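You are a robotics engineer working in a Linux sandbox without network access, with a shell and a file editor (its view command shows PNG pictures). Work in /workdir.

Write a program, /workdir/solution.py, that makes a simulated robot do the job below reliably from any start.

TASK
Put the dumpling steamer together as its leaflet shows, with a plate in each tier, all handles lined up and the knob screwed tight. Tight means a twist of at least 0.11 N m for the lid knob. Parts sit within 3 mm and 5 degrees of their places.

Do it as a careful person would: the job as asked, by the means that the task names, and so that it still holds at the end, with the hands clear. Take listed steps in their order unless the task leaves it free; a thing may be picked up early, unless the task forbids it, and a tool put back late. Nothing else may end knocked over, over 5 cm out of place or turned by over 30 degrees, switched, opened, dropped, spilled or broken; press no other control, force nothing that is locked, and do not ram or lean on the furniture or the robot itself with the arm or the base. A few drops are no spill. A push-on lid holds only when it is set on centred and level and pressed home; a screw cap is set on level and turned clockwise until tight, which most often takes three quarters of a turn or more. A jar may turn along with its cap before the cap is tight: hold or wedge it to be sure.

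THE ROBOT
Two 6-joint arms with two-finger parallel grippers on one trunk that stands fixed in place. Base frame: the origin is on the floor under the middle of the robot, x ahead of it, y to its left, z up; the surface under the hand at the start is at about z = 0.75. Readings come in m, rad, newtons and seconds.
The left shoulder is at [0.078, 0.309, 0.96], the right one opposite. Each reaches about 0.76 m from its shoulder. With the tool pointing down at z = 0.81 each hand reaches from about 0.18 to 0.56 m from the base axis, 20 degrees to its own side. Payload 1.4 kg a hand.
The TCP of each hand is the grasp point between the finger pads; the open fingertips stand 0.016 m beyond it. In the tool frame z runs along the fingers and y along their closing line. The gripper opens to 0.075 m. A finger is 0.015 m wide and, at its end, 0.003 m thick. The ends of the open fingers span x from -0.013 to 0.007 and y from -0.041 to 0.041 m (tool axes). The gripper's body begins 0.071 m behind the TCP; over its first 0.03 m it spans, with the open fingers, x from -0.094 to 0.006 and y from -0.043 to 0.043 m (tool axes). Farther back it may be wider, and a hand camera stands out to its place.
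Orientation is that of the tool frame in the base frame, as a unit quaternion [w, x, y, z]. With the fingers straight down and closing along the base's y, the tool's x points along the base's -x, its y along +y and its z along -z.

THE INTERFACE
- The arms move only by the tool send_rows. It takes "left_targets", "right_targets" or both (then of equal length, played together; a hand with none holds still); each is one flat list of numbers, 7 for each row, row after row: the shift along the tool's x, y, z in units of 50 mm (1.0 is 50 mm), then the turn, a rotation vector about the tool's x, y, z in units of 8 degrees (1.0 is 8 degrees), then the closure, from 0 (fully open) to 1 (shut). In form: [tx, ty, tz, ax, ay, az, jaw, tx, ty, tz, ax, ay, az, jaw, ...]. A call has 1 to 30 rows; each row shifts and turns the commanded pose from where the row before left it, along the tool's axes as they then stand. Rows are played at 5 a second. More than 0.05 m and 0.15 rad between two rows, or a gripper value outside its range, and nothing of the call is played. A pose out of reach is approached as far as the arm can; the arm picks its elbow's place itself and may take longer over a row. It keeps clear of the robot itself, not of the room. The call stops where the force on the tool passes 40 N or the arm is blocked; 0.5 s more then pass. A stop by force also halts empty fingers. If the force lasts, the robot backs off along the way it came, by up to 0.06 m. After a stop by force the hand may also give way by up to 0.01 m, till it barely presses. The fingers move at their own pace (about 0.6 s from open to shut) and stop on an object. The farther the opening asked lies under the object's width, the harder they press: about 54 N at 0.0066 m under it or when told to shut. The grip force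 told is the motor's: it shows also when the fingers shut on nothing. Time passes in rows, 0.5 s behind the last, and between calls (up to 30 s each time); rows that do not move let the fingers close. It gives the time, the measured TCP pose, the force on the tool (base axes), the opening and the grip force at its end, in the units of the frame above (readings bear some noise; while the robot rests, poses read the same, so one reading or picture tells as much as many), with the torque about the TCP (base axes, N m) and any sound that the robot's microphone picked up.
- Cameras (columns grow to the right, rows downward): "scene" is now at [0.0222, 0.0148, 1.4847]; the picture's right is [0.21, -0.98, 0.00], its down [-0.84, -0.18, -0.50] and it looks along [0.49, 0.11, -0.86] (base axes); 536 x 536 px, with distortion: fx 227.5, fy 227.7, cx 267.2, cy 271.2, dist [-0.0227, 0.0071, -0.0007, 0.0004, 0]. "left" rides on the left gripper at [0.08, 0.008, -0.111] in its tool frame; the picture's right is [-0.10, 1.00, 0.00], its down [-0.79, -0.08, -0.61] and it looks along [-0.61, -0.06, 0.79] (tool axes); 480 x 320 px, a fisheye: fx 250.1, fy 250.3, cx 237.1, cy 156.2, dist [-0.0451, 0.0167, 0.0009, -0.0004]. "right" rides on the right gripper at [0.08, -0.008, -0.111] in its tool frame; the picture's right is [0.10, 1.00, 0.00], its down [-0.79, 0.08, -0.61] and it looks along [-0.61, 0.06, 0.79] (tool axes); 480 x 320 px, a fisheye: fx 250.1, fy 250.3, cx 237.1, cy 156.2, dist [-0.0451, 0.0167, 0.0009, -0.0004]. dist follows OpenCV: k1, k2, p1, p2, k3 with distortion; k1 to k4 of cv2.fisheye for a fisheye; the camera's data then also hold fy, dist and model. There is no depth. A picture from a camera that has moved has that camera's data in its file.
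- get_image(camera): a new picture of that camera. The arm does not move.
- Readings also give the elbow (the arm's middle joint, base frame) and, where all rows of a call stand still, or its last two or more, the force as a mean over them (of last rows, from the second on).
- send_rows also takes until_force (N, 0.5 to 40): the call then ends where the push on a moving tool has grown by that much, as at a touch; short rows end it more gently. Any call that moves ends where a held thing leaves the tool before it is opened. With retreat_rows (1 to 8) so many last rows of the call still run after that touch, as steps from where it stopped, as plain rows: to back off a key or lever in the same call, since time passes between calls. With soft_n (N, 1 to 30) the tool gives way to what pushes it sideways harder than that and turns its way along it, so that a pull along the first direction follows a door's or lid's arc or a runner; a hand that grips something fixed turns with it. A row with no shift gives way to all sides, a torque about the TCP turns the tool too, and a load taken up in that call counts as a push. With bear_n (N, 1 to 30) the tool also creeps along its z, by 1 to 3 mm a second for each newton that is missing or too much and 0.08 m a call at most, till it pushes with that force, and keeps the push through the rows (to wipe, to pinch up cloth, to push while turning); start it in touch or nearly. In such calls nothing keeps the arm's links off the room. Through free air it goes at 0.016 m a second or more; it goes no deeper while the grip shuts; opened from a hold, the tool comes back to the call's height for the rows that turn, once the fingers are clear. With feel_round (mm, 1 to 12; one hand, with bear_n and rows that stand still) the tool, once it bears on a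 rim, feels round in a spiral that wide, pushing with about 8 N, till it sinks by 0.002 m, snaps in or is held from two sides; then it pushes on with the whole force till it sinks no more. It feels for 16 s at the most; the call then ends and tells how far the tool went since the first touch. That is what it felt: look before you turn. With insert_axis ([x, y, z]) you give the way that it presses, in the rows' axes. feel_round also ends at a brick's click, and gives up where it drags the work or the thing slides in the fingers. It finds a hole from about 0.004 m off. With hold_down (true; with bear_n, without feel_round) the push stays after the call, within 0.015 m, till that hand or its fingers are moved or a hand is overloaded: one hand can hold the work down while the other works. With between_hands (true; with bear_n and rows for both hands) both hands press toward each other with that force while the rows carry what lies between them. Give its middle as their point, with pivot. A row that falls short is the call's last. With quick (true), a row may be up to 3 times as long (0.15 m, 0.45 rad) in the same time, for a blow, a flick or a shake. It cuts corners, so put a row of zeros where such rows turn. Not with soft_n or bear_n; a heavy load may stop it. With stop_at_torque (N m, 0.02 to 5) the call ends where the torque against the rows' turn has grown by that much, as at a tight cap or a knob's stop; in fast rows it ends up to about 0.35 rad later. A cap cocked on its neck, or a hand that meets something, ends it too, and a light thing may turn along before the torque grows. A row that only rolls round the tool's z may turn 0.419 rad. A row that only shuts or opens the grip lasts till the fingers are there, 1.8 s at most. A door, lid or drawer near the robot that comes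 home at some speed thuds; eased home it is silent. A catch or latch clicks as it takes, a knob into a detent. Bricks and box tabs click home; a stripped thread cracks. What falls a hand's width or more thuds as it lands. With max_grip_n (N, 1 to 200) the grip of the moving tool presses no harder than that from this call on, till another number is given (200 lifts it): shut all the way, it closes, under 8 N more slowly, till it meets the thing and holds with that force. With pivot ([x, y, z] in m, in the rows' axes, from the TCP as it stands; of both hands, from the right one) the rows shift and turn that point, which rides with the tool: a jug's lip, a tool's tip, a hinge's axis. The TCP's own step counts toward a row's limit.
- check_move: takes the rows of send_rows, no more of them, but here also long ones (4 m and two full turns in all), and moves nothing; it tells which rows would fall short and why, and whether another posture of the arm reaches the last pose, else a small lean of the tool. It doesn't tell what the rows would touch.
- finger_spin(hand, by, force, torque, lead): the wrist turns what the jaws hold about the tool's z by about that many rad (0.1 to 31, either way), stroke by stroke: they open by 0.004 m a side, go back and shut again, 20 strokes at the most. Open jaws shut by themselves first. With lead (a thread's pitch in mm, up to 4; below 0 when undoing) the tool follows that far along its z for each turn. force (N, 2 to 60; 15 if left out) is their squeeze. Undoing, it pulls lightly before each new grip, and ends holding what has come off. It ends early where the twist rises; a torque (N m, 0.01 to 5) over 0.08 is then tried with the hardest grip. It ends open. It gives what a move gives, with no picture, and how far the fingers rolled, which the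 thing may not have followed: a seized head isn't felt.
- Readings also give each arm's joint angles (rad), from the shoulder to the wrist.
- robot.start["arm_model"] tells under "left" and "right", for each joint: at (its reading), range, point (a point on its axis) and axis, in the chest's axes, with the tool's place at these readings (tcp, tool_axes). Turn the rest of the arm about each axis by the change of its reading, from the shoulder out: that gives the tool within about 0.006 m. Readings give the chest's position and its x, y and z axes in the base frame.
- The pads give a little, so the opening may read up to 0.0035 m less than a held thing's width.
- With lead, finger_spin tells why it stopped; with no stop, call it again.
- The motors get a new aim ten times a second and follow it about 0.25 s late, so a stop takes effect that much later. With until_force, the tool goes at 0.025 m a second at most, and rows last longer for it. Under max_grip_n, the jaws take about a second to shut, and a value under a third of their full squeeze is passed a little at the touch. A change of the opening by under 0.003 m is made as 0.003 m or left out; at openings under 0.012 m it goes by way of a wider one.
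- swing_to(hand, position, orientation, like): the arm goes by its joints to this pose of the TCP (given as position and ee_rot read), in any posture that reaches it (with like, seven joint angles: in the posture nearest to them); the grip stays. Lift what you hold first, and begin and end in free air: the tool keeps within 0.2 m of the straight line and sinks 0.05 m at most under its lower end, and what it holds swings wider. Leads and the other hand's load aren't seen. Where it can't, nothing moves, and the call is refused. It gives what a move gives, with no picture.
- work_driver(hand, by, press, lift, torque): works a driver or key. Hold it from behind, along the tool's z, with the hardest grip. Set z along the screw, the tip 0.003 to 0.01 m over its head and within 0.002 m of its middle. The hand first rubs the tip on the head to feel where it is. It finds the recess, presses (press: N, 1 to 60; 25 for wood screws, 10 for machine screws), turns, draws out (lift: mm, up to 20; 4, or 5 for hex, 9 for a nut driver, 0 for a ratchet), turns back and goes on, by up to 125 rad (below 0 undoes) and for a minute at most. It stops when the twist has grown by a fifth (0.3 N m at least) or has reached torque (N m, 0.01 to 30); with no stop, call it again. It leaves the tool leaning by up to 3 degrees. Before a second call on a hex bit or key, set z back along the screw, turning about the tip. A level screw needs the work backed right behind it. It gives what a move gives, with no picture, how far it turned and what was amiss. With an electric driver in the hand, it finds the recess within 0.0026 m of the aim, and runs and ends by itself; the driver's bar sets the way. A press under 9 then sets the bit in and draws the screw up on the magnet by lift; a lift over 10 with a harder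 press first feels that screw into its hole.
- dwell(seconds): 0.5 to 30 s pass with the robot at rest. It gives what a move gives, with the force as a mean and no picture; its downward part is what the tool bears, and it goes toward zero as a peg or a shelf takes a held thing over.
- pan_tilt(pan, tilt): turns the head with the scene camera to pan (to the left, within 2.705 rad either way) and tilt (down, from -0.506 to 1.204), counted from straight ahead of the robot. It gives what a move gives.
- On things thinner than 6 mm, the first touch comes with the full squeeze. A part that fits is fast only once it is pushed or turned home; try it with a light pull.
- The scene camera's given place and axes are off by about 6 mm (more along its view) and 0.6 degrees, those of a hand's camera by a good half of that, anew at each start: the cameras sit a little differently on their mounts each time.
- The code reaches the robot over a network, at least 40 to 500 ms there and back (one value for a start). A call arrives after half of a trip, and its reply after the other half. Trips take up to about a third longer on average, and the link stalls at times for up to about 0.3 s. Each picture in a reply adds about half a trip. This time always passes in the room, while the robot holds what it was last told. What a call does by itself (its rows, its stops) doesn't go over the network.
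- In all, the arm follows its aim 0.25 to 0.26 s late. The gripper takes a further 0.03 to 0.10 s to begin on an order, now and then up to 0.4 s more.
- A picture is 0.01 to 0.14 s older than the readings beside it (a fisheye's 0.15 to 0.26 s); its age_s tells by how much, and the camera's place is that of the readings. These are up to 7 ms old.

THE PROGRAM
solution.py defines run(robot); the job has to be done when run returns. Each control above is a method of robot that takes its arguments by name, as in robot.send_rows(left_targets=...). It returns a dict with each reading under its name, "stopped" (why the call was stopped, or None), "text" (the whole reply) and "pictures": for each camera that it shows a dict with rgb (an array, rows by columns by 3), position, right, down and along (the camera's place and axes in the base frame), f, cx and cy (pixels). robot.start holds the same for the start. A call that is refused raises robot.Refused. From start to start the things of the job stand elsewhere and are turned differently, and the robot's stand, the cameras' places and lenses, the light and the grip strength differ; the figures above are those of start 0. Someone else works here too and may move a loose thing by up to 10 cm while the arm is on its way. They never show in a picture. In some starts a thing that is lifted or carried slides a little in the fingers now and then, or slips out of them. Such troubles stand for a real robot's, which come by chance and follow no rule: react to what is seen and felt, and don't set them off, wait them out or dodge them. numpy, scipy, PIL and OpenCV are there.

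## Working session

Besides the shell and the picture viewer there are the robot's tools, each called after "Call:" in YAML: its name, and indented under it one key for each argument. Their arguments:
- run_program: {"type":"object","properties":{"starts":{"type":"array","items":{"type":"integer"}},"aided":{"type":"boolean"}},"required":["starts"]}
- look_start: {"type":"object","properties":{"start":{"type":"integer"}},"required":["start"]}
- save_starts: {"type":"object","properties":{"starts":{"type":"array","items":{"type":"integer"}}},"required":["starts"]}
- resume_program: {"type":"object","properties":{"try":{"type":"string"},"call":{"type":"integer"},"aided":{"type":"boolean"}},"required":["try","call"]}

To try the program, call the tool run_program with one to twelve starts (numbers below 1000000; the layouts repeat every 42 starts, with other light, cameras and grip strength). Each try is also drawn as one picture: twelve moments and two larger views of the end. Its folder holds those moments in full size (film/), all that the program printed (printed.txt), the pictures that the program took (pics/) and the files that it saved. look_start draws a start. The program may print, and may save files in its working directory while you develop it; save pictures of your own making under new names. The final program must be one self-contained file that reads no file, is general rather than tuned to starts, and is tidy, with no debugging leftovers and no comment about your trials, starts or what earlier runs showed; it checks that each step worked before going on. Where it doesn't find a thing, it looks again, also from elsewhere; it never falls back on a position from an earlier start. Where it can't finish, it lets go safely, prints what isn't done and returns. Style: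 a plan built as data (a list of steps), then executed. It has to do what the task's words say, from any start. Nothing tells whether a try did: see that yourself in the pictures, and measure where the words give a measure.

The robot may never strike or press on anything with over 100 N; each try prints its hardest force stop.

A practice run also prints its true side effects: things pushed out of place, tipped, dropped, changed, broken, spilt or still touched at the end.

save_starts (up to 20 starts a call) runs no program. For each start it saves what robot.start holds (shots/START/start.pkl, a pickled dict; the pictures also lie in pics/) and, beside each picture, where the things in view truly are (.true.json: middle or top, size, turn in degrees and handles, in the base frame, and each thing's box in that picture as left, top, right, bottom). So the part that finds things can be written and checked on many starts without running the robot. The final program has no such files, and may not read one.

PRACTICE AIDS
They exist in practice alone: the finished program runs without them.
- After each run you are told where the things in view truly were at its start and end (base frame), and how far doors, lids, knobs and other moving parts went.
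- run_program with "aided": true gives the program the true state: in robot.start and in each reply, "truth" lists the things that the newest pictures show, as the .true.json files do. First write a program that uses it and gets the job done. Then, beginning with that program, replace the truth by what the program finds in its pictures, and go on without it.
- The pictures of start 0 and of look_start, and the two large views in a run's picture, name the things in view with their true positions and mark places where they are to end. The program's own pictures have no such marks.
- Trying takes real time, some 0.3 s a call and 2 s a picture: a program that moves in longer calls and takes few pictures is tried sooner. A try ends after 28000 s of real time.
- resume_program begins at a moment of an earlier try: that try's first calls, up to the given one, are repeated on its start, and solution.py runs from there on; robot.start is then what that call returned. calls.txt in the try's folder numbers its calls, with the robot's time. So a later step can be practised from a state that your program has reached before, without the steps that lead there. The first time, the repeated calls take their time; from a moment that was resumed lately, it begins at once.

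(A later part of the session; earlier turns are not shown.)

```bash
cd /workdir; ls; wc -l src/*.py; cat src/k_handles.py src/l_knob.py src/m_run.py
```

```text
build.sh
dev
pics
runs
shots
solution.py
src
start0
   118 src/a_geo.py
   125 src/b_shapes.py
   333 src/c_vision.py
   147 src/d_scene.py
   162 src/e_arm.py
   175 src/f_hand.py
   138 src/g_plan.py
   237 src/h_job.py
   126 src/i_carry.py
    95 src/j_stack.py
    90 src/k_handles.py
   181 src/l_knob.py
   101 src/m_run.py
  2028 total
    # ------------------------------------------------------------ lining up the parts by their handles

    def surround(self):
        """Brings both hands where their cameras see the whole stack, from two sides."""
        pot, more = self.stack[0], np.arange(-20, 21, 10) * DEG
        for hand in sorted(self.hands.values(), key=lambda hand: apart(hand.T, pot.T)):
            outs = right_side(pot) - {'right': 20, 'left': 110}[hand.side] * DEG - more
            frames = np.array([tool(pot.p + heading(out) * .19 + UP * .28, out + np.pi, 35 * DEG) for out in outs])
            self.stand_by(hand, frames[np.argmin(strain(hand.side, frames) + np.abs(more))])
        return self.hands.values()

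    def read_stack(self, views):
        """Finds in both hands' views how each part of the stack is shifted and turned."""
        pot, *upper = self.handled
        for part in self.handled:
            part.T = best_turn(views, part, [other for other in self.handled if other is not part])
        heights = [part.p[2] for part in self.stack]
        groups = [([pot], spread_of(0, 0, 0, 3))]
        groups += [([part] + self.stack[len(KIT) - 1:] * (part.kind == 'lid'), spread_of(3, 3, .1, 5)) for part in upper]
        for spreads in ((3, 2, 1.5), (1.5, 1, 1)):
            refine(views, groups, spreads)
        for hand, view in zip(self.hands.values(), views):
            hand.trust(view)
        for part, z in zip(self.stack, heights):
            part.T = level([*part.p[:2], z], yaw_of(part.T))

    def lean_from(self, part, views):
        """How far a part and all that rests on it lean against the parts below."""
        count, cameras = self.stack.index(part), [view.T for view in views]
        upper = [Part(riding.kind, riding.T) for riding in self.stack[count:]]
        refine(views, [(self.stack[:count], FIXED), (upper, spread_of(5, 6, 8, 4))], (4, 3, 2, 1.5, 1, 1))
        for view, T in zip(views, cameras):
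            view.T = T
        return tilt_of(upper[0].T)

    def inspect(self):
        views = [self.look(hand, self.stack, reach=9 * DEG) for hand in self.surround()]
        if max(self.lean_from(part, views) for part in self.handled[1:]) > 3 * DEG:
            raise Trouble('a part rides on the rim below it')
        self.read_stack(views)

    def hold(self, part):
        """Takes a part's handle in the right hand. With the top tier's handle it also takes the lid's."""
        hand = self.hands['right']
        self.travel(hand, handle_grip(part, .05))
        self.look(hand, self.stack)
        hand.reach(handle_grip(part, .028), 2 * MM)
        hand.move([handle_grip(part, .012), handle_grip(part)], **SLOW, until_force=20)
        for _ in range(3):
            self.look(hand, self.stack, reach=0)
            if miss(hand.T, handle_grip(part)) < 1.3 * MM:
                break
            hand.reach(handle_grip(part), 1 * MM)
        hand.set_jaws(0, 40)
        if abs(hand.width - 35 * MM) > 4 * MM:
            raise Trouble(f'the right hand has missed the handle of the {part.kind}')
        return hand

    def unhold(self):
        hand = self.hands['right']
        hand.set_jaws(OPEN)
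        hand.move([hand.T @ frame(UP * -.05)], step=.01)

    def align(self, part, other):
        """Brings a part, with all that rests on it, into line with another one."""
        hand = self.hold(part)
        for _ in range(4):
            shift, turn = (other.p - part.p) * [1, 1, 0], UP * -twist_of(part, other)
            if np.linalg.norm(shift) < .7 * MM and abs(turn[2]) < 1 * DEG:
                break
            hand.move([shifted(turned(hand.true(hand.aim), turn, part.p), shift)], step=2 * MM, turn=1.5 * DEG, onward=True, until_force=30)
            for riding in self.stack[self.stack.index(part):][::-1]:
                riding.T = shifted(turned(riding.T, turn, part.p), shift)
            self.read_stack([self.look(each, self.stack, reach=0) for each in self.hands.values()])
            x, y, _ = hand.T[:3, 3] - part.p
            part.T = level(part.p, np.arctan2(y, x))
        self.unhold()

    def line_up(self, play=np.inf):
        """Turns all handles into line with the pot's, and shifts parts that are more than `play` off its middle."""
        for slack in (1, 1, 1, 1.2, 1.2, 1.4, 1.4, 1.7, 2):
            self.inspect()
            pot, *upper = self.handled
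            wrong = [(part, pot) for part in upper if max(abs(twist_of(part, pot)) / (2 * DEG), apart(part.T, pot.T) / play) > slack]
            if not wrong:
                return
            if upper[-1].kind == 'lid' and abs(twist_of(*upper[-2:])) > 5 * DEG:
                wrong = [upper[:-3:-1]]
            self.align(*wrong[0])
        raise Trouble('the parts do not line up')
    # ------------------------------------------------------------ the knob

    def study_knob(self, knob):
        """Looks aslant at the loose knob, in doubt from several sides, to tell how it rests. Returns whether it is there."""
        def suits(gaze):
            before_table = (knob.middle + .04 * gaze)[0] > min(.2, knob.middle[0] - .01)
            return before_table and -.87 < gaze[2] < -.45 and all(gaze @ other < .85 for other in gazes)

        gazes, scores, frames = [], [], []
        while len(gazes) < 3 and (hand := self.go_to_look(knob.middle, .19, [knob], suits)):
            gazes.append(unit(knob.middle - (hand.T @ hand.mount)[:3, 3]))
            for kept, found in zip((scores, frames), zip(*knob_poses(hand.view(), knob, self.others(knob)))):
                kept.append(found)
            totals = np.maximum(scores, 0).sum(0)
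            best = totals.argmax()
            rival = max(total for total, T in zip(totals, frames[0]) if T[:3, 2] @ frames[0][best][:3, 2] < .75)
            if totals[best] > rival + .22 or (len(gazes) > 1 and totals[best] < FOUND['knob']):
                break
        if not gazes or np.max(scores, 0)[best] < FOUND['knob'] + .05:
            self.forget(knob)
            return False
        knob.T = frames[np.argmax(scores, 0)[best]][best]
        return True

    def tippings(self, knob, stack, lean, after, places):
        """(cost, way) for changing the knob's lean and setting it down; the cost includes the moves that must follow."""
        frames, costs = tipping_grips(lean, lean - after)
        ways = []
        for cost, spot in places:
            goals = np.array([resting('knob', spot[:3, 3], yaw, [0, after, 0]) for yaw in np.arange(0, 360, 30) * DEG])
            for turn in all_round(np.eye(4), 18 if lean == ON_HEAD else 1):
                for way in transfer(knob, goals @ inverse(turn), False, self.others(knob), self.failed, (turn @ frames, costs)):
                    ways.append((way.cost + cost + 1.5, way, spot))
        totals = []
        for cost, way, spot in sorted(ways, key=lambda way: way[0])[:30]:
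            lies = after >= ON_SIDE
            T = resting('knob', spot[:3, 3], np.arctan2(way.goal[1, 2], way.goal[0, 2]), [0, lies * ON_SIDE, 0])
            then = ([cost for cost, _ in knob.if_at(T, self.tippings, stack, ON_SIDE, 0, [(0, spot)])] if lies
                    else [way.cost for way in knob.if_at(T, self.to_stack, stack)])
            totals.append((cost + min(then, default=8), way))
        return totals

    def rightings(self, knob, stack):
        """(cost, way) for the next move of a knob that is not upright: from its head onto its side, from there up or aside."""
        lean = min((ON_SIDE, ON_RIM, ON_HEAD), key=lambda lean: abs(lean - tilt_of(knob.T)))
        afters = [max(lean - 83 * DEG, 0)] + [lean] * (lean < ON_HEAD)
        places = self.free_places(knob, stack)[:10]
        return [way for after in afters for way in self.tippings(knob, stack, lean, after, places)]

    def lay_out_knob(self):
        """Finds the knob. It is moved aside now if the finished stack would be in the way of the hands."""
        finished = self.stack_before('knob')
        for _ in range(4 if self.failures < 3 else 0):
            knob, = self.find('knob')
            upright = tilt_of(knob.T) < ON_SIDE / 2
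            nearer = [Part(part.kind, shifted(part.T, .02 * unit((knob.p - part.p) * [1, 1, 0]))) for part in finished]
            if apart(knob.T, finished[0].T) > .22 or (upright and any(way.cost < 2.5 for way in self.to_stack(knob, nearer))):
                return
            ways = self.relays(knob, finished) if upright else self.rightings(knob, finished)
            if not ways:
                return
            way = min(ways, key=lambda way: way[0])[1]
            self.set_down(self.pick(way), way.goal)

    def mount_knob(self):
        """Sets the knob on the lid's stud, so that it sinks to the start of the thread."""
        hand, goal = self.fetch(self.find('knob'))
        knob, lid, seat = hand.load, self.stack[-1], SEAT['knob']

        def at(up, aside=(0, 0, 0)):
            return level(lid.p + UP * (RISE['lid', 'knob'] + up) + aside, yaw_of(goal)) @ hand.grip

        self.travel(hand, at(seat + .03))
        view = self.look(hand, self.stack, reach=9 * DEG)
        along = unit((lid.p - view.T[:3, 3]) * [1, 1, 0])
        for away, across in np.array([(0, 0), (1.5, 0), (-1.5, 0), (0, 1.5), (0, -1.5), (3, 0), (-3, 0)]) * MM:
            aside = away * along + across * np.cross(UP, along)
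            for _ in range(5):
                hand.reach(at(seat + 5 * MM, aside), .8 * MM, 2)
                self.look(hand, [lid])
                if apart(hand.T, at(0, aside)) < .8 * MM:
                    break
            hand.move([at(-4 * MM, aside)], step=1.5 * MM, until_force=25)
            self.look(hand, [lid])
            if knob.p[2] - lid.p[2] < RISE['lid', 'knob'] + 3 * MM:
                break
            hand.move([at(seat + 4 * MM, aside)], **SLOW, onward=True)
        else:
            raise Trouble('the knob does not go onto the stud')
        hand.set_jaws(hand.width + 5 * MM)
        self.release(hand)
        if self.read_knob(hand, knob) > RISE['lid', 'knob'] + seat / 2:
            raise Trouble('the knob has not sunk onto the stud')
        self.loose.remove(knob)
        self.stack.append(knob)

    def plan_stroke(self):
        """Grips on the knob, one after another, along the longest clockwise turn that the left arm has room for."""
        knob, balls, options = self.stack[-1], self.hands['right'].balls, []
        for tilt in np.array([10, 15, 20, 25, 30]) * DEG:
            grips = np.array([middle_grip('knob', yaw, tilt) for yaw in np.arange(90 * DEG, -151 * DEG, -STRIDE)])
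            frames = shifted(grips, knob.p)
            cost = strain('left', frames) + np.where(clearance('left', frames, OPEN, [], balls=balls) < .025, np.inf, 0)
            for count in range(5, 14):
                for k in range(len(grips) - count + 1):
                    reach = np.ptp(joints('left', frames[k:k + count])[:, :5], axis=0).sum()
                    options.append((cost[k:k + count].max() + reach / 2 - count / 3, grips[k:k + count]))
        cost, grips = min(options, key=lambda option: option[0])
        if not np.isfinite(cost):
            raise Trouble('the left arm has no room to turn the knob')
        return grips

    def read_knob(self, hand, knob, reach=5 * DEG):
        """Looks at lid and knob. Returns how high the knob stands on the lid, or infinity if it is not made out."""
        lid = self.handled[-1]
        knob.T = believed = level([*lid.p[:2], knob.p[2]])
        view = self.look(hand, [lid, knob], reach=reach)
        refine([view], [([lid], FIXED), ([knob], spread_of(0, 3, 0, 0))], (2, 1.5, 1, 1))
        if quality(support(view, [knob])[0]) < FOUND['knob']:
            knob.T = believed
            return np.inf
        hand.trust(view)
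        return knob.p[2] - lid.p[2]

    def stroke(self, hand, frames, slowly):
        """Grips the knob and turns it along these frames. Returns the angle, and whether the twist has ended it."""
        hand.reach(frames[0], 1 * MM, 2)
        hand.set_jaws(0, SQUEEZE['knob'])
        if abs(hand.width - WIDTH['knob']) > 3 * MM:
            raise Trouble('the left hand has missed the knob')
        start = hand.read
        try:
            hand.move(shifted(frames[1:], UP * -2 * MM), turn=(2.1 if slowly else 5.1) * DEG, onward=True,
                      stop_at_torque=TWIST * (1 + self.failures / 5))
        except Trouble:
            if 'torque' not in hand.readings['stopped']:
                raise
        angle, stopped = gap(start, hand.read)[1], bool(hand.readings['stopped'])
        hand.set_jaws(OPENING['knob'])
        return angle, stopped

    def approach_knob(self, grips):
        """Brings the open left hand down round the knob on the lid, and turns it to the middle one of these grips."""
        hand, knob = self.hands['left'], self.stack[-1]
        hand.set_jaws(OPENING['knob'])
        self.travel(hand, back_off(shifted(grips[-1], knob.p), .045))
        self.read_knob(hand, knob, 9 * DEG)
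        hand.reach(back_off(shifted(grips[-1], knob.p), .025), 2 * MM)
        for part_way in (grips[-1:], grips[len(grips) // 2:][::-1]):
            self.read_knob(hand, knob)
            hand.move(shifted(part_way, knob.p), step=4 * MM, until_force=20)
        self.read_knob(hand, knob)
        return hand

    def screw_knob(self):
        """The left hand turns the knob till the twist stops it twice.

        The right one keeps the lid from turning along. Its fingers lie loosely round the handle, so that the two arms
        do not work against each other through the stack."""
        self.inspect()
        holder = self.hold(self.handled[-2])
        holder.set_jaws(holder.width + 3.3 * MM)
        grips = self.plan_stroke()
        hand, knob = self.approach_knob(grips), self.stack[-1]
        at, was_stopped = len(grips) // 2, False
        for _ in range(int(2 * THREAD / (STRIDE * (len(grips) - 1))) + 4):
            hand.move(shifted(grips[at::-1], knob.p))
            height = self.read_knob(hand, knob)
            slowly = was_stopped or self.screwed + STRIDE * len(grips) > .95 * THREAD
            angle, stopped = self.stroke(hand, shifted(grips, knob.p), slowly)
            self.screwed += angle
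            if stopped and was_stopped and angle < 5 * DEG:
                break
            at, was_stopped = min(int(angle / STRIDE), len(grips) - 1), stopped
        else:
            raise Trouble('the knob does not get tight')
        if self.screwed < .9 * THREAD and height > RISE['lid', 'knob'] - 3.5 * MM:
            raise Trouble('the knob jams before it is down')
        hand.move([back_off(hand.T, .012), back_off(hand.T, .05)], step=.008)
        self.unhold()

    # ------------------------------------------------------------ the steps before and after

    def prepare(self):
        """Sets up the cameras: those on the hands by the fingers, that in the head by what the hands see from near."""
        self.robot.pan_tilt(**HEAD)
        for hand in self.hands.values():
            hand.set_jaws(OPEN)
            self.park(hand)
            hand.calibrate()
        self.loose = []
        pots = self.find('pot')
        parts = [part for part in self.loose if part.kind != 'knob']
        seen = {}
        for part in (min(parts, key=lambda part: part.p[1]), max(parts, key=lambda part: part.p[1]), pots[0]):
            hand, flat = self.go_to_look(part.middle, .22, [part]), part in pots
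            if not hand:
                continue
            view, near = hand.view(), Part(part.kind, level([*part.p[:2], TABLE], yaw_of(part.T)) if flat else part.T)
            if locate(view, [near], spread_of(20, 0 if flat else 3, 0 if flat else 3, 8), (), 11 * DEG, () if flat else LEANS) > SURE[part.kind]:
                hand.trust(view)
                seen[part] = near.T
        if pots[0] not in seen:
            raise Trouble('the pot is not found from near')
        given = self.scene.T @ inverse(self.head_bias)
        self.scene.sigma = spread_of(8, 8, 1.5, 1.5)
        groups = [([part], spread_of(3, 0 if part in pots else 3, 0 if part in pots else 3, 3) if part in seen else spread_of(40, 3, 2.5, 8))
                  for part in parts]
        refine([self.scene], groups, (2, 2, 1.5, 1.5, 1, 1, 1), (), [given] + [seen.get(part, level([*part.p[:2], TABLE + BOARD / 2], yaw_of(part.T))) for part in parts])
        self.head_bias = inverse(given) @ self.scene.T
        self.stack, self.loose = pots, [part for part in parts if part not in pots]

    def put_away(self, hand):
        """Sets a hand's load down on the nearest free spot that it can reach."""
        part = hand.load
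        hand.move([shifted(hand.T, UP * .03)], step=.008)
        turn = rotvec(part.T[:3, :3]) * (tilt_of(part.T) > 20 * DEG)
        costs, goals = zip(*[(cost, resting(part.kind, spot[:3, 3], yaw, turn))
                             for cost, spot in self.free_places(part, self.stack) for yaw in np.arange(0, 360, 30) * DEG])
        frames = place_frames(part.kind, np.array(goals), hand.grip, False)
        costs = costs + strain(hand.side, frames).max(-1)
        for k in np.argsort(costs)[:np.isfinite(costs).sum()]:
            if has_room(hand.side, part.kind, goals[k], frames[k], self.others(part), 10 * MM):
                return self.set_down(hand, goals[k])
        raise Trouble(f'there is no room to set the {part.kind} down')

    def recover(self):
        """Frees the hands after something went wrong; a part that is still held is set down."""
        for hand in self.hands.values():
            if hand.bumped:
                hand.retrace()
            if hand.load:
                self.put_away(hand)
            elif span(hand.T, PARK[hand.side]) > .08:
                hand.set_jaws(hand.opening or min(hand.width + .02, OPEN))
                hand.move([hand.T @ frame(UP * -.04)], step=.01)

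    def withdraw(self):
        self.recover()
        for hand in self.hands.values():
            self.park(hand)


PLAN = [('set up the cameras and find the pot', Job.prepare),
        ('knob within reach', Job.lay_out_knob),
        ('first tier on the pot', Job.add, 'tier'),
        ('line up its handles', Job.line_up),
        ('plate in the first tier', Job.add, 'plate'),
        ('second tier', Job.add, 'tier'),
        ('line up its handles', Job.line_up),
        ('plate in the second tier', Job.add, 'plate'),
        ('third tier', Job.add, 'tier'),
        ('line up its handles', Job.line_up),
        ('plate in the third tier', Job.add, 'plate'),
        ('lid', Job.add, 'lid'),
        ('line up its handles', Job.line_up),
        ('knob on the stud', Job.mount_knob),
        ('screw the knob tight', Job.screw_knob),
        ('straighten the stack', Job.line_up, 1.8 * MM),
        ('hands clear', Job.withdraw)]


def attempt(job, name, step, *arguments):
    """Carries out one step of the plan, trying again after trouble. Returns whether it is done."""
    for job.failures in range(5):
        try:
            if job.failures:
                job.recover()
            step(job, *arguments)
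            return True
        except (Trouble, job.robot.Refused) as trouble:
            print(f'{name}: {trouble}')
    return False


def run(robot):
    job = Job(robot)
    for done, step in enumerate(PLAN):
        if not attempt(job, *step):
            print('Not done:', '; '.join(name for name, *_ in PLAN[done:]))
            attempt(job, 'hands clear', Job.withdraw)
            return
```

```bash
cd /workdir; cat src/j_stack.py src/f_hand.py
```

```text
    # ------------------------------------------------------------ stacking

    def centre(self, hand, play):
        """Centres what the hand holds, and the parts under it, over the pot; `play` is how far it can shift each way.

        It feels for the ends of that play, which give a little. Each shorter swing then leaves one more part in the middle."""
        middle, axes = hand.T[:3, 3], np.eye(3)[:2]
        for axis in [*axes] * 2:
            aim, ends = hand.true(hand.aim), []
            for sign in (1, -1):
                hand.move([shifted(aim, axis * (axis @ (middle - aim[:3, 3]) + sign * (1.7 * play + 5 * MM)))], step=3 * MM, onward=True)
                ends.append(hand.T[:3, 3])
            middle = middle + 1.6 * axis * (axis @ (np.mean(ends, 0) - middle))
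            for k, far in enumerate(np.arange(play - PLAY, -PLAY / 2, -PLAY)):
                hand.creep(middle + (-1) ** k * (1.2 * far + 1 * MM) * axis)
            hand.creep(middle)
        for part in self.stack:
            part.T = shifted(part.T, (self.stack[0].p - part.p) * [1, 1, 0])

    def fit_in(self, hand, goal):
        """Dips the load's low edge into the rim, draws it against the wall, and lets the rest of it follow."""
        kind = hand.load.kind
        seat, dip, back = SEAT[kind], DIP[kind], 6 * MM

        def at(lean, back, up):
            low = goal[:3, :3] @ low_side(kind, hand.grip)
            return shifted(goal @ leaning(kind, hand.grip, lean), up * UP - back * low) @ hand.grip

        self.travel(hand, at(1, back, seat + .035))
        self.look(hand, self.stack, reach=9 * DEG)
        for _ in range(4):
            hand.reach(at(1, back, seat + .008), 1.2 * MM)
            self.look(hand, self.stack)
            if miss(hand.T, at(1, back, seat + .008)) < 1.8 * MM and gap(hand.T, at(1, back, 0))[1] < 2 * DEG:
                break
        inside, gently = max(seat - dip - 6 * MM, 0), dict(step=2.5 * MM, turn=1 * DEG, until_force=30)
        hand.move([at(1, back, seat - dip)], **gently)
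        hand.reach(at(1, back, seat - dip), 2 * MM, 1)
        hand.move([at(1, -5 * MM, seat - dip), at(0, -4 * MM, inside)], onward=True, **gently)
        if inside:
            if hand.load.p[2] > goal[2, 3] + inside + 6 * MM:
                return False
            hand.move([at(0, -1 * MM, inside * .7), at(0, 0, 6 * MM)], onward=True, **gently)
            if hand.load.p[2] > goal[2, 3] + 14 * MM:
                return False
            self.centre(hand, PLAY * len(self.handled) + .5 * MM)
            hand.move([shifted(hand.true(hand.aim), UP * (goal[2, 3] - hand.load.p[2]))], onward=True, **gently)
            return True
        hand.move([at(0, -1 * MM, -2 * MM), at(0, 0, -5 * MM)], onward=True, **gently)
        sunk = hand.load.p[2] < goal[2, 3] + 4 * MM
        hand.move([at(0, 0, -2 * MM)], onward=True, **gently)
        return sunk

    def accept(self, part, hand=None):
        """Looks whether a part sits in its place or rides aslant on the rim. If it sits, it counts to the stack."""
        hands = self.surround() if part.kind != 'plate' else [hand or self.go_to_look(part.middle, .22, self.stack + [part])]
        if not all(hands):
            return False
        views = [self.look(hand, self.stack + [part], reach=9 * DEG) for hand in hands]
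        cameras, place, fits = [view.T for view in views], level(self.place_for(part.kind)[:3, 3], yaw_of(part.T)), []
        for T in [place, part.T] + [shifted(turned(place, lean, place[:3, 3]), UP * 5 * MM) for lean in ring(8 * DEG, 0, 6)]:
            for body, start in zip([part, *views], [T, *cameras]):
                body.T = start
            refine(views, [(self.stack, FIXED), ([part], spread_of(3, 3, 3, 4))], (4, 3, 2, 1.5, 1, 1))
            found = sum(support(view, self.stack + [part]) for view in views)
            fits.append((quality(found.sum(0)) + .03 * (T is place), found[-1], part.T))
        _, own, part.T = max(fits, key=lambda fit: fit[0])
        if not is_seen(own) or self.misfit(part) > (1.8 if part.kind == 'plate' else 1):
            return False
        part.T = level(place[:3, 3], yaw_of(part.T))
        self.loose.remove(part)
        self.stack.append(part)
        self.lifted = None
        return True

    def misfit(self, part):
        """How far a part lies from its place on the stack; above 1 it is more than play and the cameras' errors explain."""
        T = inverse(self.place_for(part.kind)) @ part.T
        return max(np.linalg.norm(T[:3, 3]) / (7 * MM), tilt_of(T) / (4.5 * DEG))

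    def add(self, kind):
        parts = self.find(kind)
        if self.on_stack(parts[0]) and self.accept(parts[0]):
            return
        hand, goal = self.fetch(parts)
        part = hand.load
        for _ in range(3):
            if self.fit_in(hand, goal):
                break
            hand.move([shifted(hand.true(hand.aim), UP * (SEAT[kind] + .025))], step=.008, onward=True)
        else:
            raise Trouble(f'the {kind} does not go into its place')
        self.release(hand)
        if not self.accept(part, hand):
            raise Trouble(f'the {kind} does not sit in its place')


# ---------------------------------------------------------------- a hand and its camera

MOUNT = {'right': frame([.0804, -.0079, -.1106], rot([-.53357, -.48381, 1.41545]))}
MOUNT['left'] = np.diag([1., -1, 1, 1]) @ MOUNT['right'] @ np.diag([-1., 1, 1, 1])
FOUND = {'pot': .25, 'tier': .25, 'plate': .25, 'lid': .25, 'knob': .25}
SURE = {'pot': .4, 'tier': .45, 'plate': .45, 'lid': .45, 'knob': .45}
FRICTION = np.array([2.5, 6, 4.5, 4, 3.5, 3]) * 1e-3    # how far each joint stays behind its order (rad)
SLOW = dict(step=4 * MM, turn=1.5 * DEG)


class Trouble(Exception):
    """Something did not work out; the step may be tried again."""


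class Hand:
    """An arm with its gripper and camera. Its true tool frame T is the reading, corrected by the nearest looks."""

    def __init__(self, robot, side, readings):
        self.robot, self.side, self.readings = robot, side, readings
        self.mount, self.errors = MOUNT[side], []
        self.aim, self.lag, self.opening = self.read, np.zeros(6), OPEN
        self.load = self.grip = None
        self.trail, self.bumped = [self.read], False

    def reading(self, name):
        return self.readings[f'{self.side}_{name}']

    @property
    def read(self):
        return frame(self.reading('position'), Rotation.from_quat(np.roll(self.reading('ee_rot'), -1)).as_matrix())

    @property
    def T(self):
        return self.true(self.read)

    @property
    def width(self):
        return self.reading('gripper_width')

    @property
    def balls(self):
        own = hand_balls(round(self.width / MM))
        arm = np.vstack([forearm(self.side, self.T), along_arm(self.side, self.T, np.linspace(0, 1, 5), 0)])
        return np.vstack([np.c_[apply(self.T, own[:, :3]), own[:, 3]], np.c_[arm, [ARM_RADIUS] * len(arm)]])

    def swing(self, read):
        return rot(UP * -SIGN[self.side] * joints(self.side, read)[0])

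    def error_at(self, read):
        """The shift and the turn from a reading to the true tool frame."""
        if not self.errors:
            return np.zeros((2, 3))
        weights = [(span(read, T) + 1e-4) ** -4 for T, _ in self.errors]
        return np.average([error for _, error in self.errors], 0, weights) @ self.swing(read).T

    def true(self, read):
        shift, turn = self.error_at(read)
        return frame(read[:3, 3] + shift, rot(turn) @ read[:3, :3])

    def as_read(self, T):
        read = T
        for _ in range(3):
            shift, turn = self.error_at(read)
            read = frame(T[:3, 3] - shift, rot(-turn) @ T[:3, :3])
        return read

    def carry_load(self):
        if self.load:
            self.load.T = self.T @ inverse(self.grip)

    def play(self, steps, **options):
        """Sends steps (frames, each relative to the one before) as rows."""
        rows = [[*D[:3, 3] / .05, *rotvec(D[:3, :3]) / (8 * DEG), 1 - self.opening / OPEN] for D in steps]
        for k in range(0, len(rows), 30):
            self.readings.update(self.robot.send_rows(**{self.side + '_targets': np.ravel(rows[k:k + 30]).tolist()}, **options))
            if self.load and self.width < WIDTH[self.load.kind] / 3:
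                self.load = None
            self.carry_load()
            if 'leant on' in self.readings['text'] and not self.bumped:
                self.bumped = True
                raise Trouble(f'the {self.side} arm touches something')
            if self.readings['stopped']:
                self.aim, self.lag = self.read, np.zeros(6)
                raise Trouble(f'the {self.side} hand {self.readings["stopped"]}')

    def move(self, way, step=.035, turn=6 * DEG, onward=False, **options):
        """Takes the tool through these frames. With `onward` it goes on from its last aim, as it must when in touch."""
        frames = sweep([self.aim if onward else self.read, *map(self.as_read, way)], step, turn)
        angles, orders = joints(self.side, frames), []
        for T, q, change in zip(frames, angles, np.diff(angles, axis=0, prepend=angles[:1])):
            self.lag = np.clip(self.lag + 4 * change, -FRICTION, FRICTION)
            orders.append(T @ inverse(tool_at(self.side, q)) @ tool_at(self.side, q + self.lag))
        self.trail, self.aim = frames, frames[-1]
        self.play([inverse(A) @ B for A, B in zip(orders, orders[1:])] + [np.eye(4)], **options)

    def reach(self, goal, within, tries=4):
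        """Brings the tool to a frame nearby, in free air, making up for what the soft joints leave out."""
        for _ in range(tries):
            distance, angle = gap(self.T, goal)
            if miss(self.T, goal) < within and angle < 1.5 * DEG:
                break
            short = .3 * (self.T - goal)[:3, 3] * (distance < 5 * MM)
            self.move([shifted(goal, short)], step=.012, turn=4 * DEG)

    def creep(self, p):
        """Shifts the tool sideways to a point, against whatever it drags along."""
        for _ in range(4):
            lack = (p - self.T[:3, 3]) * [1, 1, 0]
            if np.linalg.norm(lack) > .6 * MM:
                self.move([shifted(self.true(self.aim), lack)], step=3 * MM, onward=True)

    def retrace(self):
        """Goes back the way it came, after the arm has touched something."""
        reached = np.argmin([span(self.read, T) for T in self.trail])
        self.move([self.true(T) for T in self.trail[reached::-1]])
        self.bumped = False

    def set_jaws(self, opening, force=200):
        self.opening = opening
        self.play([np.eye(4)], max_grip_n=force)

    def take(self, part, force):
        self.set_jaws(0, force)
        if self.width < WIDTH[part.kind] / 3:
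            raise Trouble(f'the {self.side} hand has missed the {part.kind}')
        self.load, self.grip = part, inverse(part.T) @ self.T

    def let_go(self, opening):
        self.load = self.grip = None
        self.set_jaws(opening)

    def picture(self):
        return View(self.robot.get_image(camera=self.side)['pictures'][self.side])

    def calibrate(self):
        """Finds how the camera sits on the hand, from the open fingers in its picture."""
        view, fingers = self.picture(), [Part('fingers', np.eye(4))]
        view.T, view.sigma = self.mount, spread_of(4, 4, .4, .4)
        refine([view], [(fingers, FIXED)], (10, 8, 6, 4, 3, 2, 1.5, 1, 1))
        self.mount = view.T
        return quality(support(view, fingers)[0]) > .3

    def view(self):
        """A new picture with the hand and its load left out. It also finds how the load now sits in the fingers."""
        view = self.picture()
        view.T = self.T @ self.mount
        view.blank_all(self.T, (*finger_pieces(self.width), BODY, RACK), 2)
        if self.load:
            self.find_load(view)
            view.blank_all(self.load.T, self.load.shape.pieces, 2)
        view.pivot, view.sigma = inverse(self.mount)[:3, 3], spread_of(7, 5, 2, 2)
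        return view

    def find_load(self, view):
        camera = view.T
        view.sigma = spread_of(.1, .1, 1, 1)
        for reach, leans in ((0, ()), (7 * DEG, ring(10 * DEG, 0, 6))):
            self.carry_load()
            score = locate(view, [self.load], spread_of(2, 2, 3, 3), (), reach, leans)
            grip, view.T = inverse(self.load.T) @ view.T @ inverse(self.mount), camera
            if score > SURE[self.load.kind]:
                break
        if score < FOUND[self.load.kind]:
            raise Trouble(f'the {self.load.kind} is not in the {self.side} hand')
        self.grip = grip
        self.carry_load()

    def trust(self, view):
        """Takes a fitted view's camera as the truth about where the hand is."""
        read, true = self.read, view.T @ inverse(self.mount)
        error = np.array([(true - read)[:3, 3], rotvec(true[:3, :3] @ read[:3, :3].T)]) @ self.swing(read)
        self.errors = [known for known in self.errors if span(known[0], read) > .08] + [(read, error)]
        self.carry_load()
```

```bash
cd /workdir; cat src/g_plan.py src/h_job.py
```

```text
# ---------------------------------------------------------------- choosing grips

SEAT = {'tier': 10 * MM, 'lid': 10 * MM, 'plate': 39 * MM, 'knob': 8 * MM}    # how deep each part sinks into its place
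LEAN = {'tier': 6 * DEG, 'lid': 6 * DEG, 'plate': 9 * DEG, 'knob': 0}         # how it leans while it is brought in
DIP = {'tier': 5 * MM, 'lid': 5 * MM, 'plate': 8 * MM}                        # how deep its low edge goes in first
WIDTH = {'tier': 3 * MM, 'lid': 5 * MM, 'plate': 14.5 * MM, 'knob': 31 * MM}  # between the fingers
OPENING = {'tier': 22 * MM, 'lid': 26 * MM, 'plate': 40 * MM, 'knob': 54 * MM}
SQUEEZE = {'tier': 200, 'lid': 200, 'plate': 200, 'knob': 25}
TIP_HEIGHT = {'tier': 31 * MM, 'lid': 34 * MM, 'plate': 8 * MM, 'knob': 11.5 * MM}
FINGERTIPS = np.array([(-4, 0, 16.5), (6, 0, 16.5)]) * MM


def middle_grip(kind, yaw, tilt):
    """A tool frame in the part's frame, with the pads at its axis."""
    T = tool((0, 0, 0), yaw, tilt)
    pad = apply(T, np.array([-1.5, 0, 9]) * MM)
    return frame((-pad[0], -pad[1], TIP_HEIGHT[kind] - apply(T, FINGERTIPS)[:, 2].min()), T[:3, :3])


@lru_cache
def grips(kind):
    """Tool frames in the part's frame, and a cost for each. A tier is held by its wall, the others by their middle."""
    frames, costs = [], []
    for yaw, tilt in itertools.product(np.arange(0, 360, 10) * DEG, np.arange(0, 56, 5) * DEG):
        for side in (1, -1) if kind == 'tier' else (0,):
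            frames.append(shifted(middle_grip(kind, yaw, tilt), side * 70.5 * MM * heading(yaw + np.pi / 2)))
            costs.append(((tilt - 15 * DEG) / (25 * DEG)) ** 2)
    return np.array(frames), np.array(costs)


def tipping_grips(lean, by):
    """Tool frames in the frame of a knob that leans this far, from which the wrist can tip it back by an angle."""
    pad = np.array([-1.5, 0, 9]) * MM
    held = UP * (3.5 if lean == ON_HEAD else 18) * MM
    tilts = np.arange(-38 * DEG, 51 * DEG - by, 5 * DEG)
    tools = [tool((0, 0, 0), yaw, tilt + more) for tilt in tilts for yaw, more in ((0, 0), (np.pi, by))]
    frames = [frame(held, rot([0, -lean, 0])) @ T @ frame(-pad) for T in tools]
    return np.array(frames), np.repeat(((tilts + by / 2 - 6 * DEG) / (15 * DEG)) ** 2, 2)


def right_side(part):
    """The heading from a part's axis to the handle that lies on the robot's right."""
    return wrap(yaw_of(part.T) + np.pi / 2, np.pi) - np.pi / 2


def twist_of(part, other):
    """The angle from another part's handles to this one's."""
    return wrap(yaw_of(part.T) - yaw_of(other.T), np.pi)


def handle_grip(part, back=0.):
    """The tool frame that takes a part's right handle by its ends, or that lies `back` behind that."""
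    out = right_side(part)
    T = tool((0, 0, 0), out + np.pi, 70 * DEG)
    tips = part.p + heading(out) * 80 * MM + UP * (part.shape.handle_z - 7 * MM)
    return shifted(T, tips - apply(T, FINGERTIPS[1] + UP * back))


def back_off(T, height):
    """A tool frame raised by `height`, and drawn back half as far as its fingers lean."""
    return shifted(T, height * (UP - .5 * T[..., :3, 2] * [1, 1, 0]))


def strain(side, frames):
    """A cost for tool frames that grows toward the end of the arm's reach."""
    room = joint_room(side, frames)
    return np.where(room < .07, np.inf, (np.maximum(.35 - room, 0) / .18) ** 2)


def low_side(kind, grip):
    """The level direction, in the part's frame, of the edge that enters first: at the fingers or toward the wrist."""
    return unit((grip[..., :3, 3] if kind == 'tier' else grip[..., :3, 0] - grip[..., :3, 2]) * [1, 1, 0])


def leaning(kind, grip, share=1.):
    """The part's frame, tipped about its entering edge, in its level frame."""
    low = low_side(kind, grip)
    R = rot(np.cross(UP, low) * LEAN[kind] * share)
    T = np.tile(np.eye(4), R.shape[:-2] + (1, 1))
    T[..., :3, :3], T[..., :3, 3] = R, .068 * (low - (R @ low[..., None])[..., 0])
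    return T


@dataclass
class Transfer:
    side: str
    part: Part
    grip: np.ndarray
    goal: np.ndarray
    final: bool
    cost: float


def pick_frames(T, grip):
    at = T @ grip
    return np.stack([at, back_off(at, .012), back_off(at, .025), back_off(at, .055), shifted(at, UP * .03)], -3)


def place_frames(kind, T, grip, final):
    at = T @ grip
    entry = shifted(T @ leaning(kind, grip) @ grip, UP * (SEAT[kind] + .015)) if final else shifted(at, UP * .03)
    return np.stack([at, back_off(at, .012), back_off(at, .025), back_off(at, .05), entry], -3)


def has_room(side, kind, T, frames, others, margin):
    """Whether the open hand fits at these frames, beside the part at T and the others."""
    part = Part(kind, T)
    floor = min(TABLE + BOARD, part.bottom) + min(4 * MM - margin, 0)
    return (clearance(side, frames, OPENING[kind], others, floor=floor).min() > margin
            and clearance(side, frames, OPENING[kind], [part], floor=0).min() > (5 * MM if kind == 'tier' else 0))


def transfer(part, goals, final, others, failed=(), choice=None, sides=SIGN):
    """The easiest way to carry a part to one of these frames with one grip, in a list that is empty if there is none.

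    Grips like those that have failed cost more."""
    frames, costs = choice or grips(part.kind)
    goals, found = np.array(goals), []
    for side in sides:
        cost = costs + strain(side, pick_frames(part.T, frames)).max(-1)
        for T in failed:
            cost = cost + [1.5 * (span(T, part.T @ grip) < .05) for grip in frames]
        index = np.flatnonzero(np.isfinite(cost))
        if len(index):
            at_goal = place_frames(part.kind, goals[:, None], frames[index], final)
            total = cost[index] + strain(side, at_goal).max(-1)
            total += .1 * np.linalg.norm(at_goal[..., 0, :3, 1] - (part.T @ frames[index])[:, :3, 1], axis=-1)
            found += [(total[g, i], side, index[i], g) for g, i in np.argwhere(np.isfinite(total))]
    fits = {}
    for cost, side, i, g in sorted(found)[:1500]:
        if (side, i) not in fits:
            fits[side, i] = has_room(side, part.kind, part.T, pick_frames(part.T, frames[i]), others, 5 * MM)
        at_goal = place_frames(part.kind, goals[g], frames[i], final)[:4]
        if fits[side, i] and has_room(side, part.kind, goals[g], at_goal, others, (5 if final else 15) * MM):
            return [Transfer(side, part, frames[i], goals[g], final, cost)]
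    return []


# ---------------------------------------------------------------- the job

KIT = ['pot'] + ['tier', 'plate'] * 3 + ['lid', 'knob']
RISE = {('pot', 'tier'): 60 * MM, ('tier', 'tier'): 42 * MM, ('tier', 'plate'): 13 * MM,
        ('tier', 'lid'): 42 * MM, ('lid', 'knob'): 36 * MM}
PLAY = 1.75 * MM          # how far a tier or the lid can shift each way in the rim below it
THREAD = 4 * 2 * np.pi    # how far the knob turns on its stud
STRIDE = 10 * DEG         # between the grips along a stroke
TWIST = .25               # N m at which the knob is left; it counts as tight from 0.11
PARK = {'left': tool((.17, .55, 1.02), 60 * DEG, 10 * DEG), 'right': tool((.24, -.33, 1.), 0, 0)}
HEAD = dict(pan=.33, tilt=.95)
LEANS = ring(6 * DEG, 0, 6)


def all_round(T, count):
    return [T @ level((0, 0, 0), k * 2 * np.pi / count) for k in range(count)]


def turns_of(kind, T):
    """The frames that are as good as T for this kind of part."""
    return all_round(T, 2 if SHAPES[kind].handle_z else 24)


class Job:
    def __init__(self, robot):
        self.robot, readings = robot, dict(robot.start)
        self.hands = {side: Hand(robot, side, readings) for side in SIGN}
        self.loose, self.stack = [], []
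        self.head_bias = np.eye(4)
        self.scene = None
        self.on_table = []
        self.ghosts = []
        self.failed = []
        self.lifted = None
        self.failures = 0
        self.screwed = 0.

    def others(self, *parts):
        return [part for part in self.stack + self.loose if part not in parts]

    def other_hand(self, hand):
        return self.hands['left' if hand.side == 'right' else 'right']

    @property
    def handled(self):
        """The parts of the stack that have handles, from the pot up."""
        return [part for part in self.stack if part.shape.handle_z]

    def on_stack(self, part):
        return any(apart(part.T, pot.T) < .06 for pot in self.stack[:1])

    def place_for(self, kind, stack=None):
        """The frame that the next part takes on the stack."""
        below = [part for part in stack or self.stack if part.kind != 'plate'][-1]
        return level(below.p + UP * RISE[below.kind, kind], yaw_of(self.stack[0].T))

    def stack_before(self, kind):
        """The stack as it will be when the last part of this kind is due."""
        stack = list(self.stack)
        for next_kind in KIT[len(stack):len(KIT) - 1 - KIT[::-1].index(kind)]:
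            stack.append(Part(next_kind, self.place_for(next_kind, stack)))
        return stack

    # ------------------------------------------------------------ moving and looking

    def free_way(self, hand, goal, balls=None):
        load = apply(inverse(hand.grip), hand.load.shape.surface) if hand.load else None

        def room_at(frames):
            return clearance(hand.side, frames, hand.width, self.others(hand.load), load, balls=balls)

        return route(hand.side, hand.T, goal, room_at, .03) or route(hand.side, hand.T, goal, room_at, .015)

    def travel(self, hand, goal):
        other = self.other_hand(hand)
        for _ in range(3):
            way = self.free_way(hand, goal, other.balls if span(other.T, PARK[other.side]) > .08 else None)
            if not way:
                raise Trouble(f'the {hand.side} hand has no free way')
            hand.move(way, step=.025 if hand.load else .035)
            distance, angle = gap(hand.T, goal)
            if distance < .02 and angle < 8 * DEG:
                return
        raise Trouble(f'the {hand.side} hand does not get there')

    def park(self, hand):
        if gap(hand.T, PARK[hand.side])[0] > .03:
            self.travel(hand, PARK[hand.side])

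    def stand_by(self, hand, goal):
        """Brings an empty hand to a place, with its fingers out of its camera's way."""
        if hand.opening != OPEN:
            hand.set_jaws(OPEN)
        if span(hand.T, goal) > .03:
            self.travel(hand, goal)

    def go_to_look(self, p, distance, parts=(), suits=lambda gaze: True):
        """Brings a hand's camera where it sees a point, or the parts there, from about this far and along a gaze that suits.

        Returns that hand, or None if there is no such place."""
        poses = list(itertools.product((1, 1.25, 1.6), (0, -.4, .4), np.arange(0, 360, 20) * DEG, np.arange(0, 46, 15) * DEG))
        frames = np.array([tool(p, yaw, tilt) @ frame(MOUNT['left'][:3, 3] * [-1, 0, -1] + far * distance * unit([.36, aside, -.93]))
                           for far, aside, yaw, tilt in poses])
        costs = np.array([2 * far + abs(aside) for far, aside, _, _ in poses])
        options = [(cost, hand, T) for side, hand in self.hands.items()
                   for cost, T in zip(costs + strain(side, frames) - joint_room(side, frames), frames) if np.isfinite(cost)]
        for _, hand, T in sorted(options, key=lambda option: option[0]):
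            eye = (T @ hand.mount)[:3, 3]
            if (suits(unit(p - eye)) and clearance(hand.side, T[None], OPEN, self.others())[0] > .025
                    and (np.linspace(eye, p, 30) > TRUNK)[:, [0, 2]].any(1).all()
                    and not hidden(p + ring(.02, 0, 6), eye, self.others(*parts)).any() and self.free_way(hand, T)):
                self.park(self.other_hand(hand))
                self.stand_by(hand, T)
                return hand
        return None

    def look(self, hand, parts, sigma=FIXED, reach=5 * DEG, leans=()):
        """Finds parts with a hand's camera and corrects what is believed of them and of the hand."""
        view, before, other = hand.view(), [part.T for part in parts], self.other_hand(hand)
        if apart(other.T, parts[0].T) < .12:
            view.blank_all(other.T, (*finger_pieces(other.width), BODY), 4)
        around = [part for part in self.others(hand.load, *parts) if apart(part.T, view.T) < .35]
        score = locate(view, parts, sigma, around, reach, leans)
        strayed = np.linalg.norm(apply(view.T, view.pivot) - hand.T[:3, 3])
        if score < FOUND[parts[-1].kind] or strayed > .025 + .01 * self.failures:
            for part, T in zip(parts, before):
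                part.T = T
            raise Trouble(f'the {hand.side} camera does not find the {parts[-1].kind} where it is expected')
        hand.trust(view)
        return view

    def is_hidden(self, parts):
        """Whether other parts hide most of these from the head."""
        due, in_all = (support(self.scene, parts, around)[..., 1].sum() for around in (self.others(*parts), ()))
        return due < .5 * in_all

    def still_there(self, parts, sigma):
        """Whether the head sees these parts about where they are believed; it follows them if they have shifted."""
        seen = [Part(part.kind, part.T) for part in parts]
        if self.is_hidden(parts):
            return True
        if settle(self.scene, seen, sigma, self.others(*parts)) < .33:
            return False
        distance, angle = gap(seen[0].T, parts[0].T)
        if distance > 6 * MM or angle > 6 * DEG:
            for part, found in zip(parts, seen):
                part.T = found.T
        return True

    def find_stack(self):
        """Looks for the whole stack anew, by its top."""
        top = self.handled[-1]
        fits = []
        for T in proposals(self.scene, top.kind, top.p[2], 9):
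            T = min(turns_of(top.kind, T), key=lambda T: gap(T, top.T)[1])
            parts = [Part(part.kind, T @ inverse(top.T) @ part.T) for part in self.stack]
            if apart(T, top.T) < .16:
                fits.append((settle(self.scene, parts, spread_of(8, 0, 0, 8)), parts))
        score, parts = max(fits, key=lambda fit: fit[0], default=(0, []))
        if score > .33:
            self.stack = parts

    def forget(self, part):
        """Drops a part that is not where the head has seen it; the head is not believed there again."""
        self.loose.remove(part)
        self.ghosts.append(part)

    def is_ghost(self, part):
        return any(ghost.kind == part.kind and np.linalg.norm(ghost.middle - part.middle) < .02 for ghost in self.ghosts)

    def options(self, kind, known):
        """(quality, part) for where the head sees a missing part; one that has been lifted may have landed on the stack."""
        fits = [(score, Part(kind, part.T, score < SURE[kind])) for score, part in fresh(self.scene, kind, known)]
        if kind == self.lifted:
            fits += [fit for fit in candidates(self.scene, kind, known, self.place_for(kind)[2, 3] + 4 * MM) if self.on_stack(fit[1])]
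        return sorted((fit for fit in fits if not self.is_ghost(fit[1])), key=lambda fit: -fit[0])

    def survey(self):
        """With the arms out of the way, finds from the head all parts that are not yet on the stack."""
        for hand in self.hands.values():
            self.park(hand)
        self.scene = View(self.robot.get_image(camera='scene')['pictures']['scene'])
        self.scene.T = self.scene.T @ self.head_bias
        self.scene.blank(np.array(list(itertools.product((0, 1), (-1, 1), (.9, 1)))) * TRUNK, 1)
        for *middle, radius in np.vstack([hand.balls for hand in self.hands.values()]):
            self.scene.blank(middle + rounded_box(0, 1, 1) / MM * max(radius, .01), 2)
        Room.wall = wall_in(self.scene)
        if self.stack and not self.still_there(self.stack, spread_of(5, 0, 0, 4)):
            self.find_stack()
        kept = [part for part in self.loose if part.kind != 'knob' and self.still_there([part], spread_of(5, 2, 2, 5))]
        known = self.stack + kept
        missing = list((Counter(KIT[:-1]) - Counter(part.kind for part in known)).elements())
        found = kept + best_set({kind: self.options(kind, known) for kind in set(missing)}, missing)
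        self.on_table += [apply(part.T, ring(.06, 0, 8))[:, :2] for part in found if part not in kept]
        knobs = [part for part in self.loose if part.kind == 'knob']
        self.loose = found + self.find_knob(self.stack + found, knobs)

    def find_knob(self, around, known):
        if len(self.stack) == len(KIT):
            return []
        places = [knob for knob in knob_places(self.scene, around) if not self.is_ghost(knob)]
        for knob in known:
            places = [place for place in places if apart(place.T, knob.T) < .13]
            if (not places or any(np.linalg.norm(place.middle - knob.middle) < .03 for place in places)
                    or hidden(knob.middle + ring(.025, -.01, 6), self.scene.T[:3, 3], around).any()):
                return known
        return places[:1]

    def is_there(self, part):
        """Has a hand's camera check, from well away, a part that the head has seen only faintly."""
        hand = part.faint and self.go_to_look(part.middle, .26, [part])
        part.faint = False
        if hand and locate(hand.view(), [part], spread_of(10, 3, 3, 8), self.others(part), 10 * DEG, LEANS) < FOUND[part.kind] + .1:
            self.forget(part)
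        return part in self.loose

    def search(self, kind):
        """Looks for a part with the hands' cameras: first behind the stack, then all over the table."""
        self.ghosts = []
        spots = [np.array([x, y, TABLE]) for y in (.1, -.22, .45) for x in (.55, .3)]
        for pot in self.stack[:1]:
            spots = [pot.p + .16 * heading(angle) for angle in np.array([0, -50, 50]) * DEG] + spots
        for hand in filter(None, (self.go_to_look(spot, .3) for spot in spots)):
            view, known = hand.view(), self.others()
            if kind == 'knob':
                fits = [max(knob_poses(view, knob, known), key=lambda fit: fit[0]) for knob in knob_places(view, known)[:3]]
                fits = [(score, Part(kind, T)) for score, T in fits]
            else:
                fits = fresh(view, kind, known)
            score, part = max(fits, key=lambda fit: fit[0], default=(0, None))
            if score > SURE[kind]:
                self.loose.append(part)
                self.on_table.append(part.p[None, :2])
                return
```

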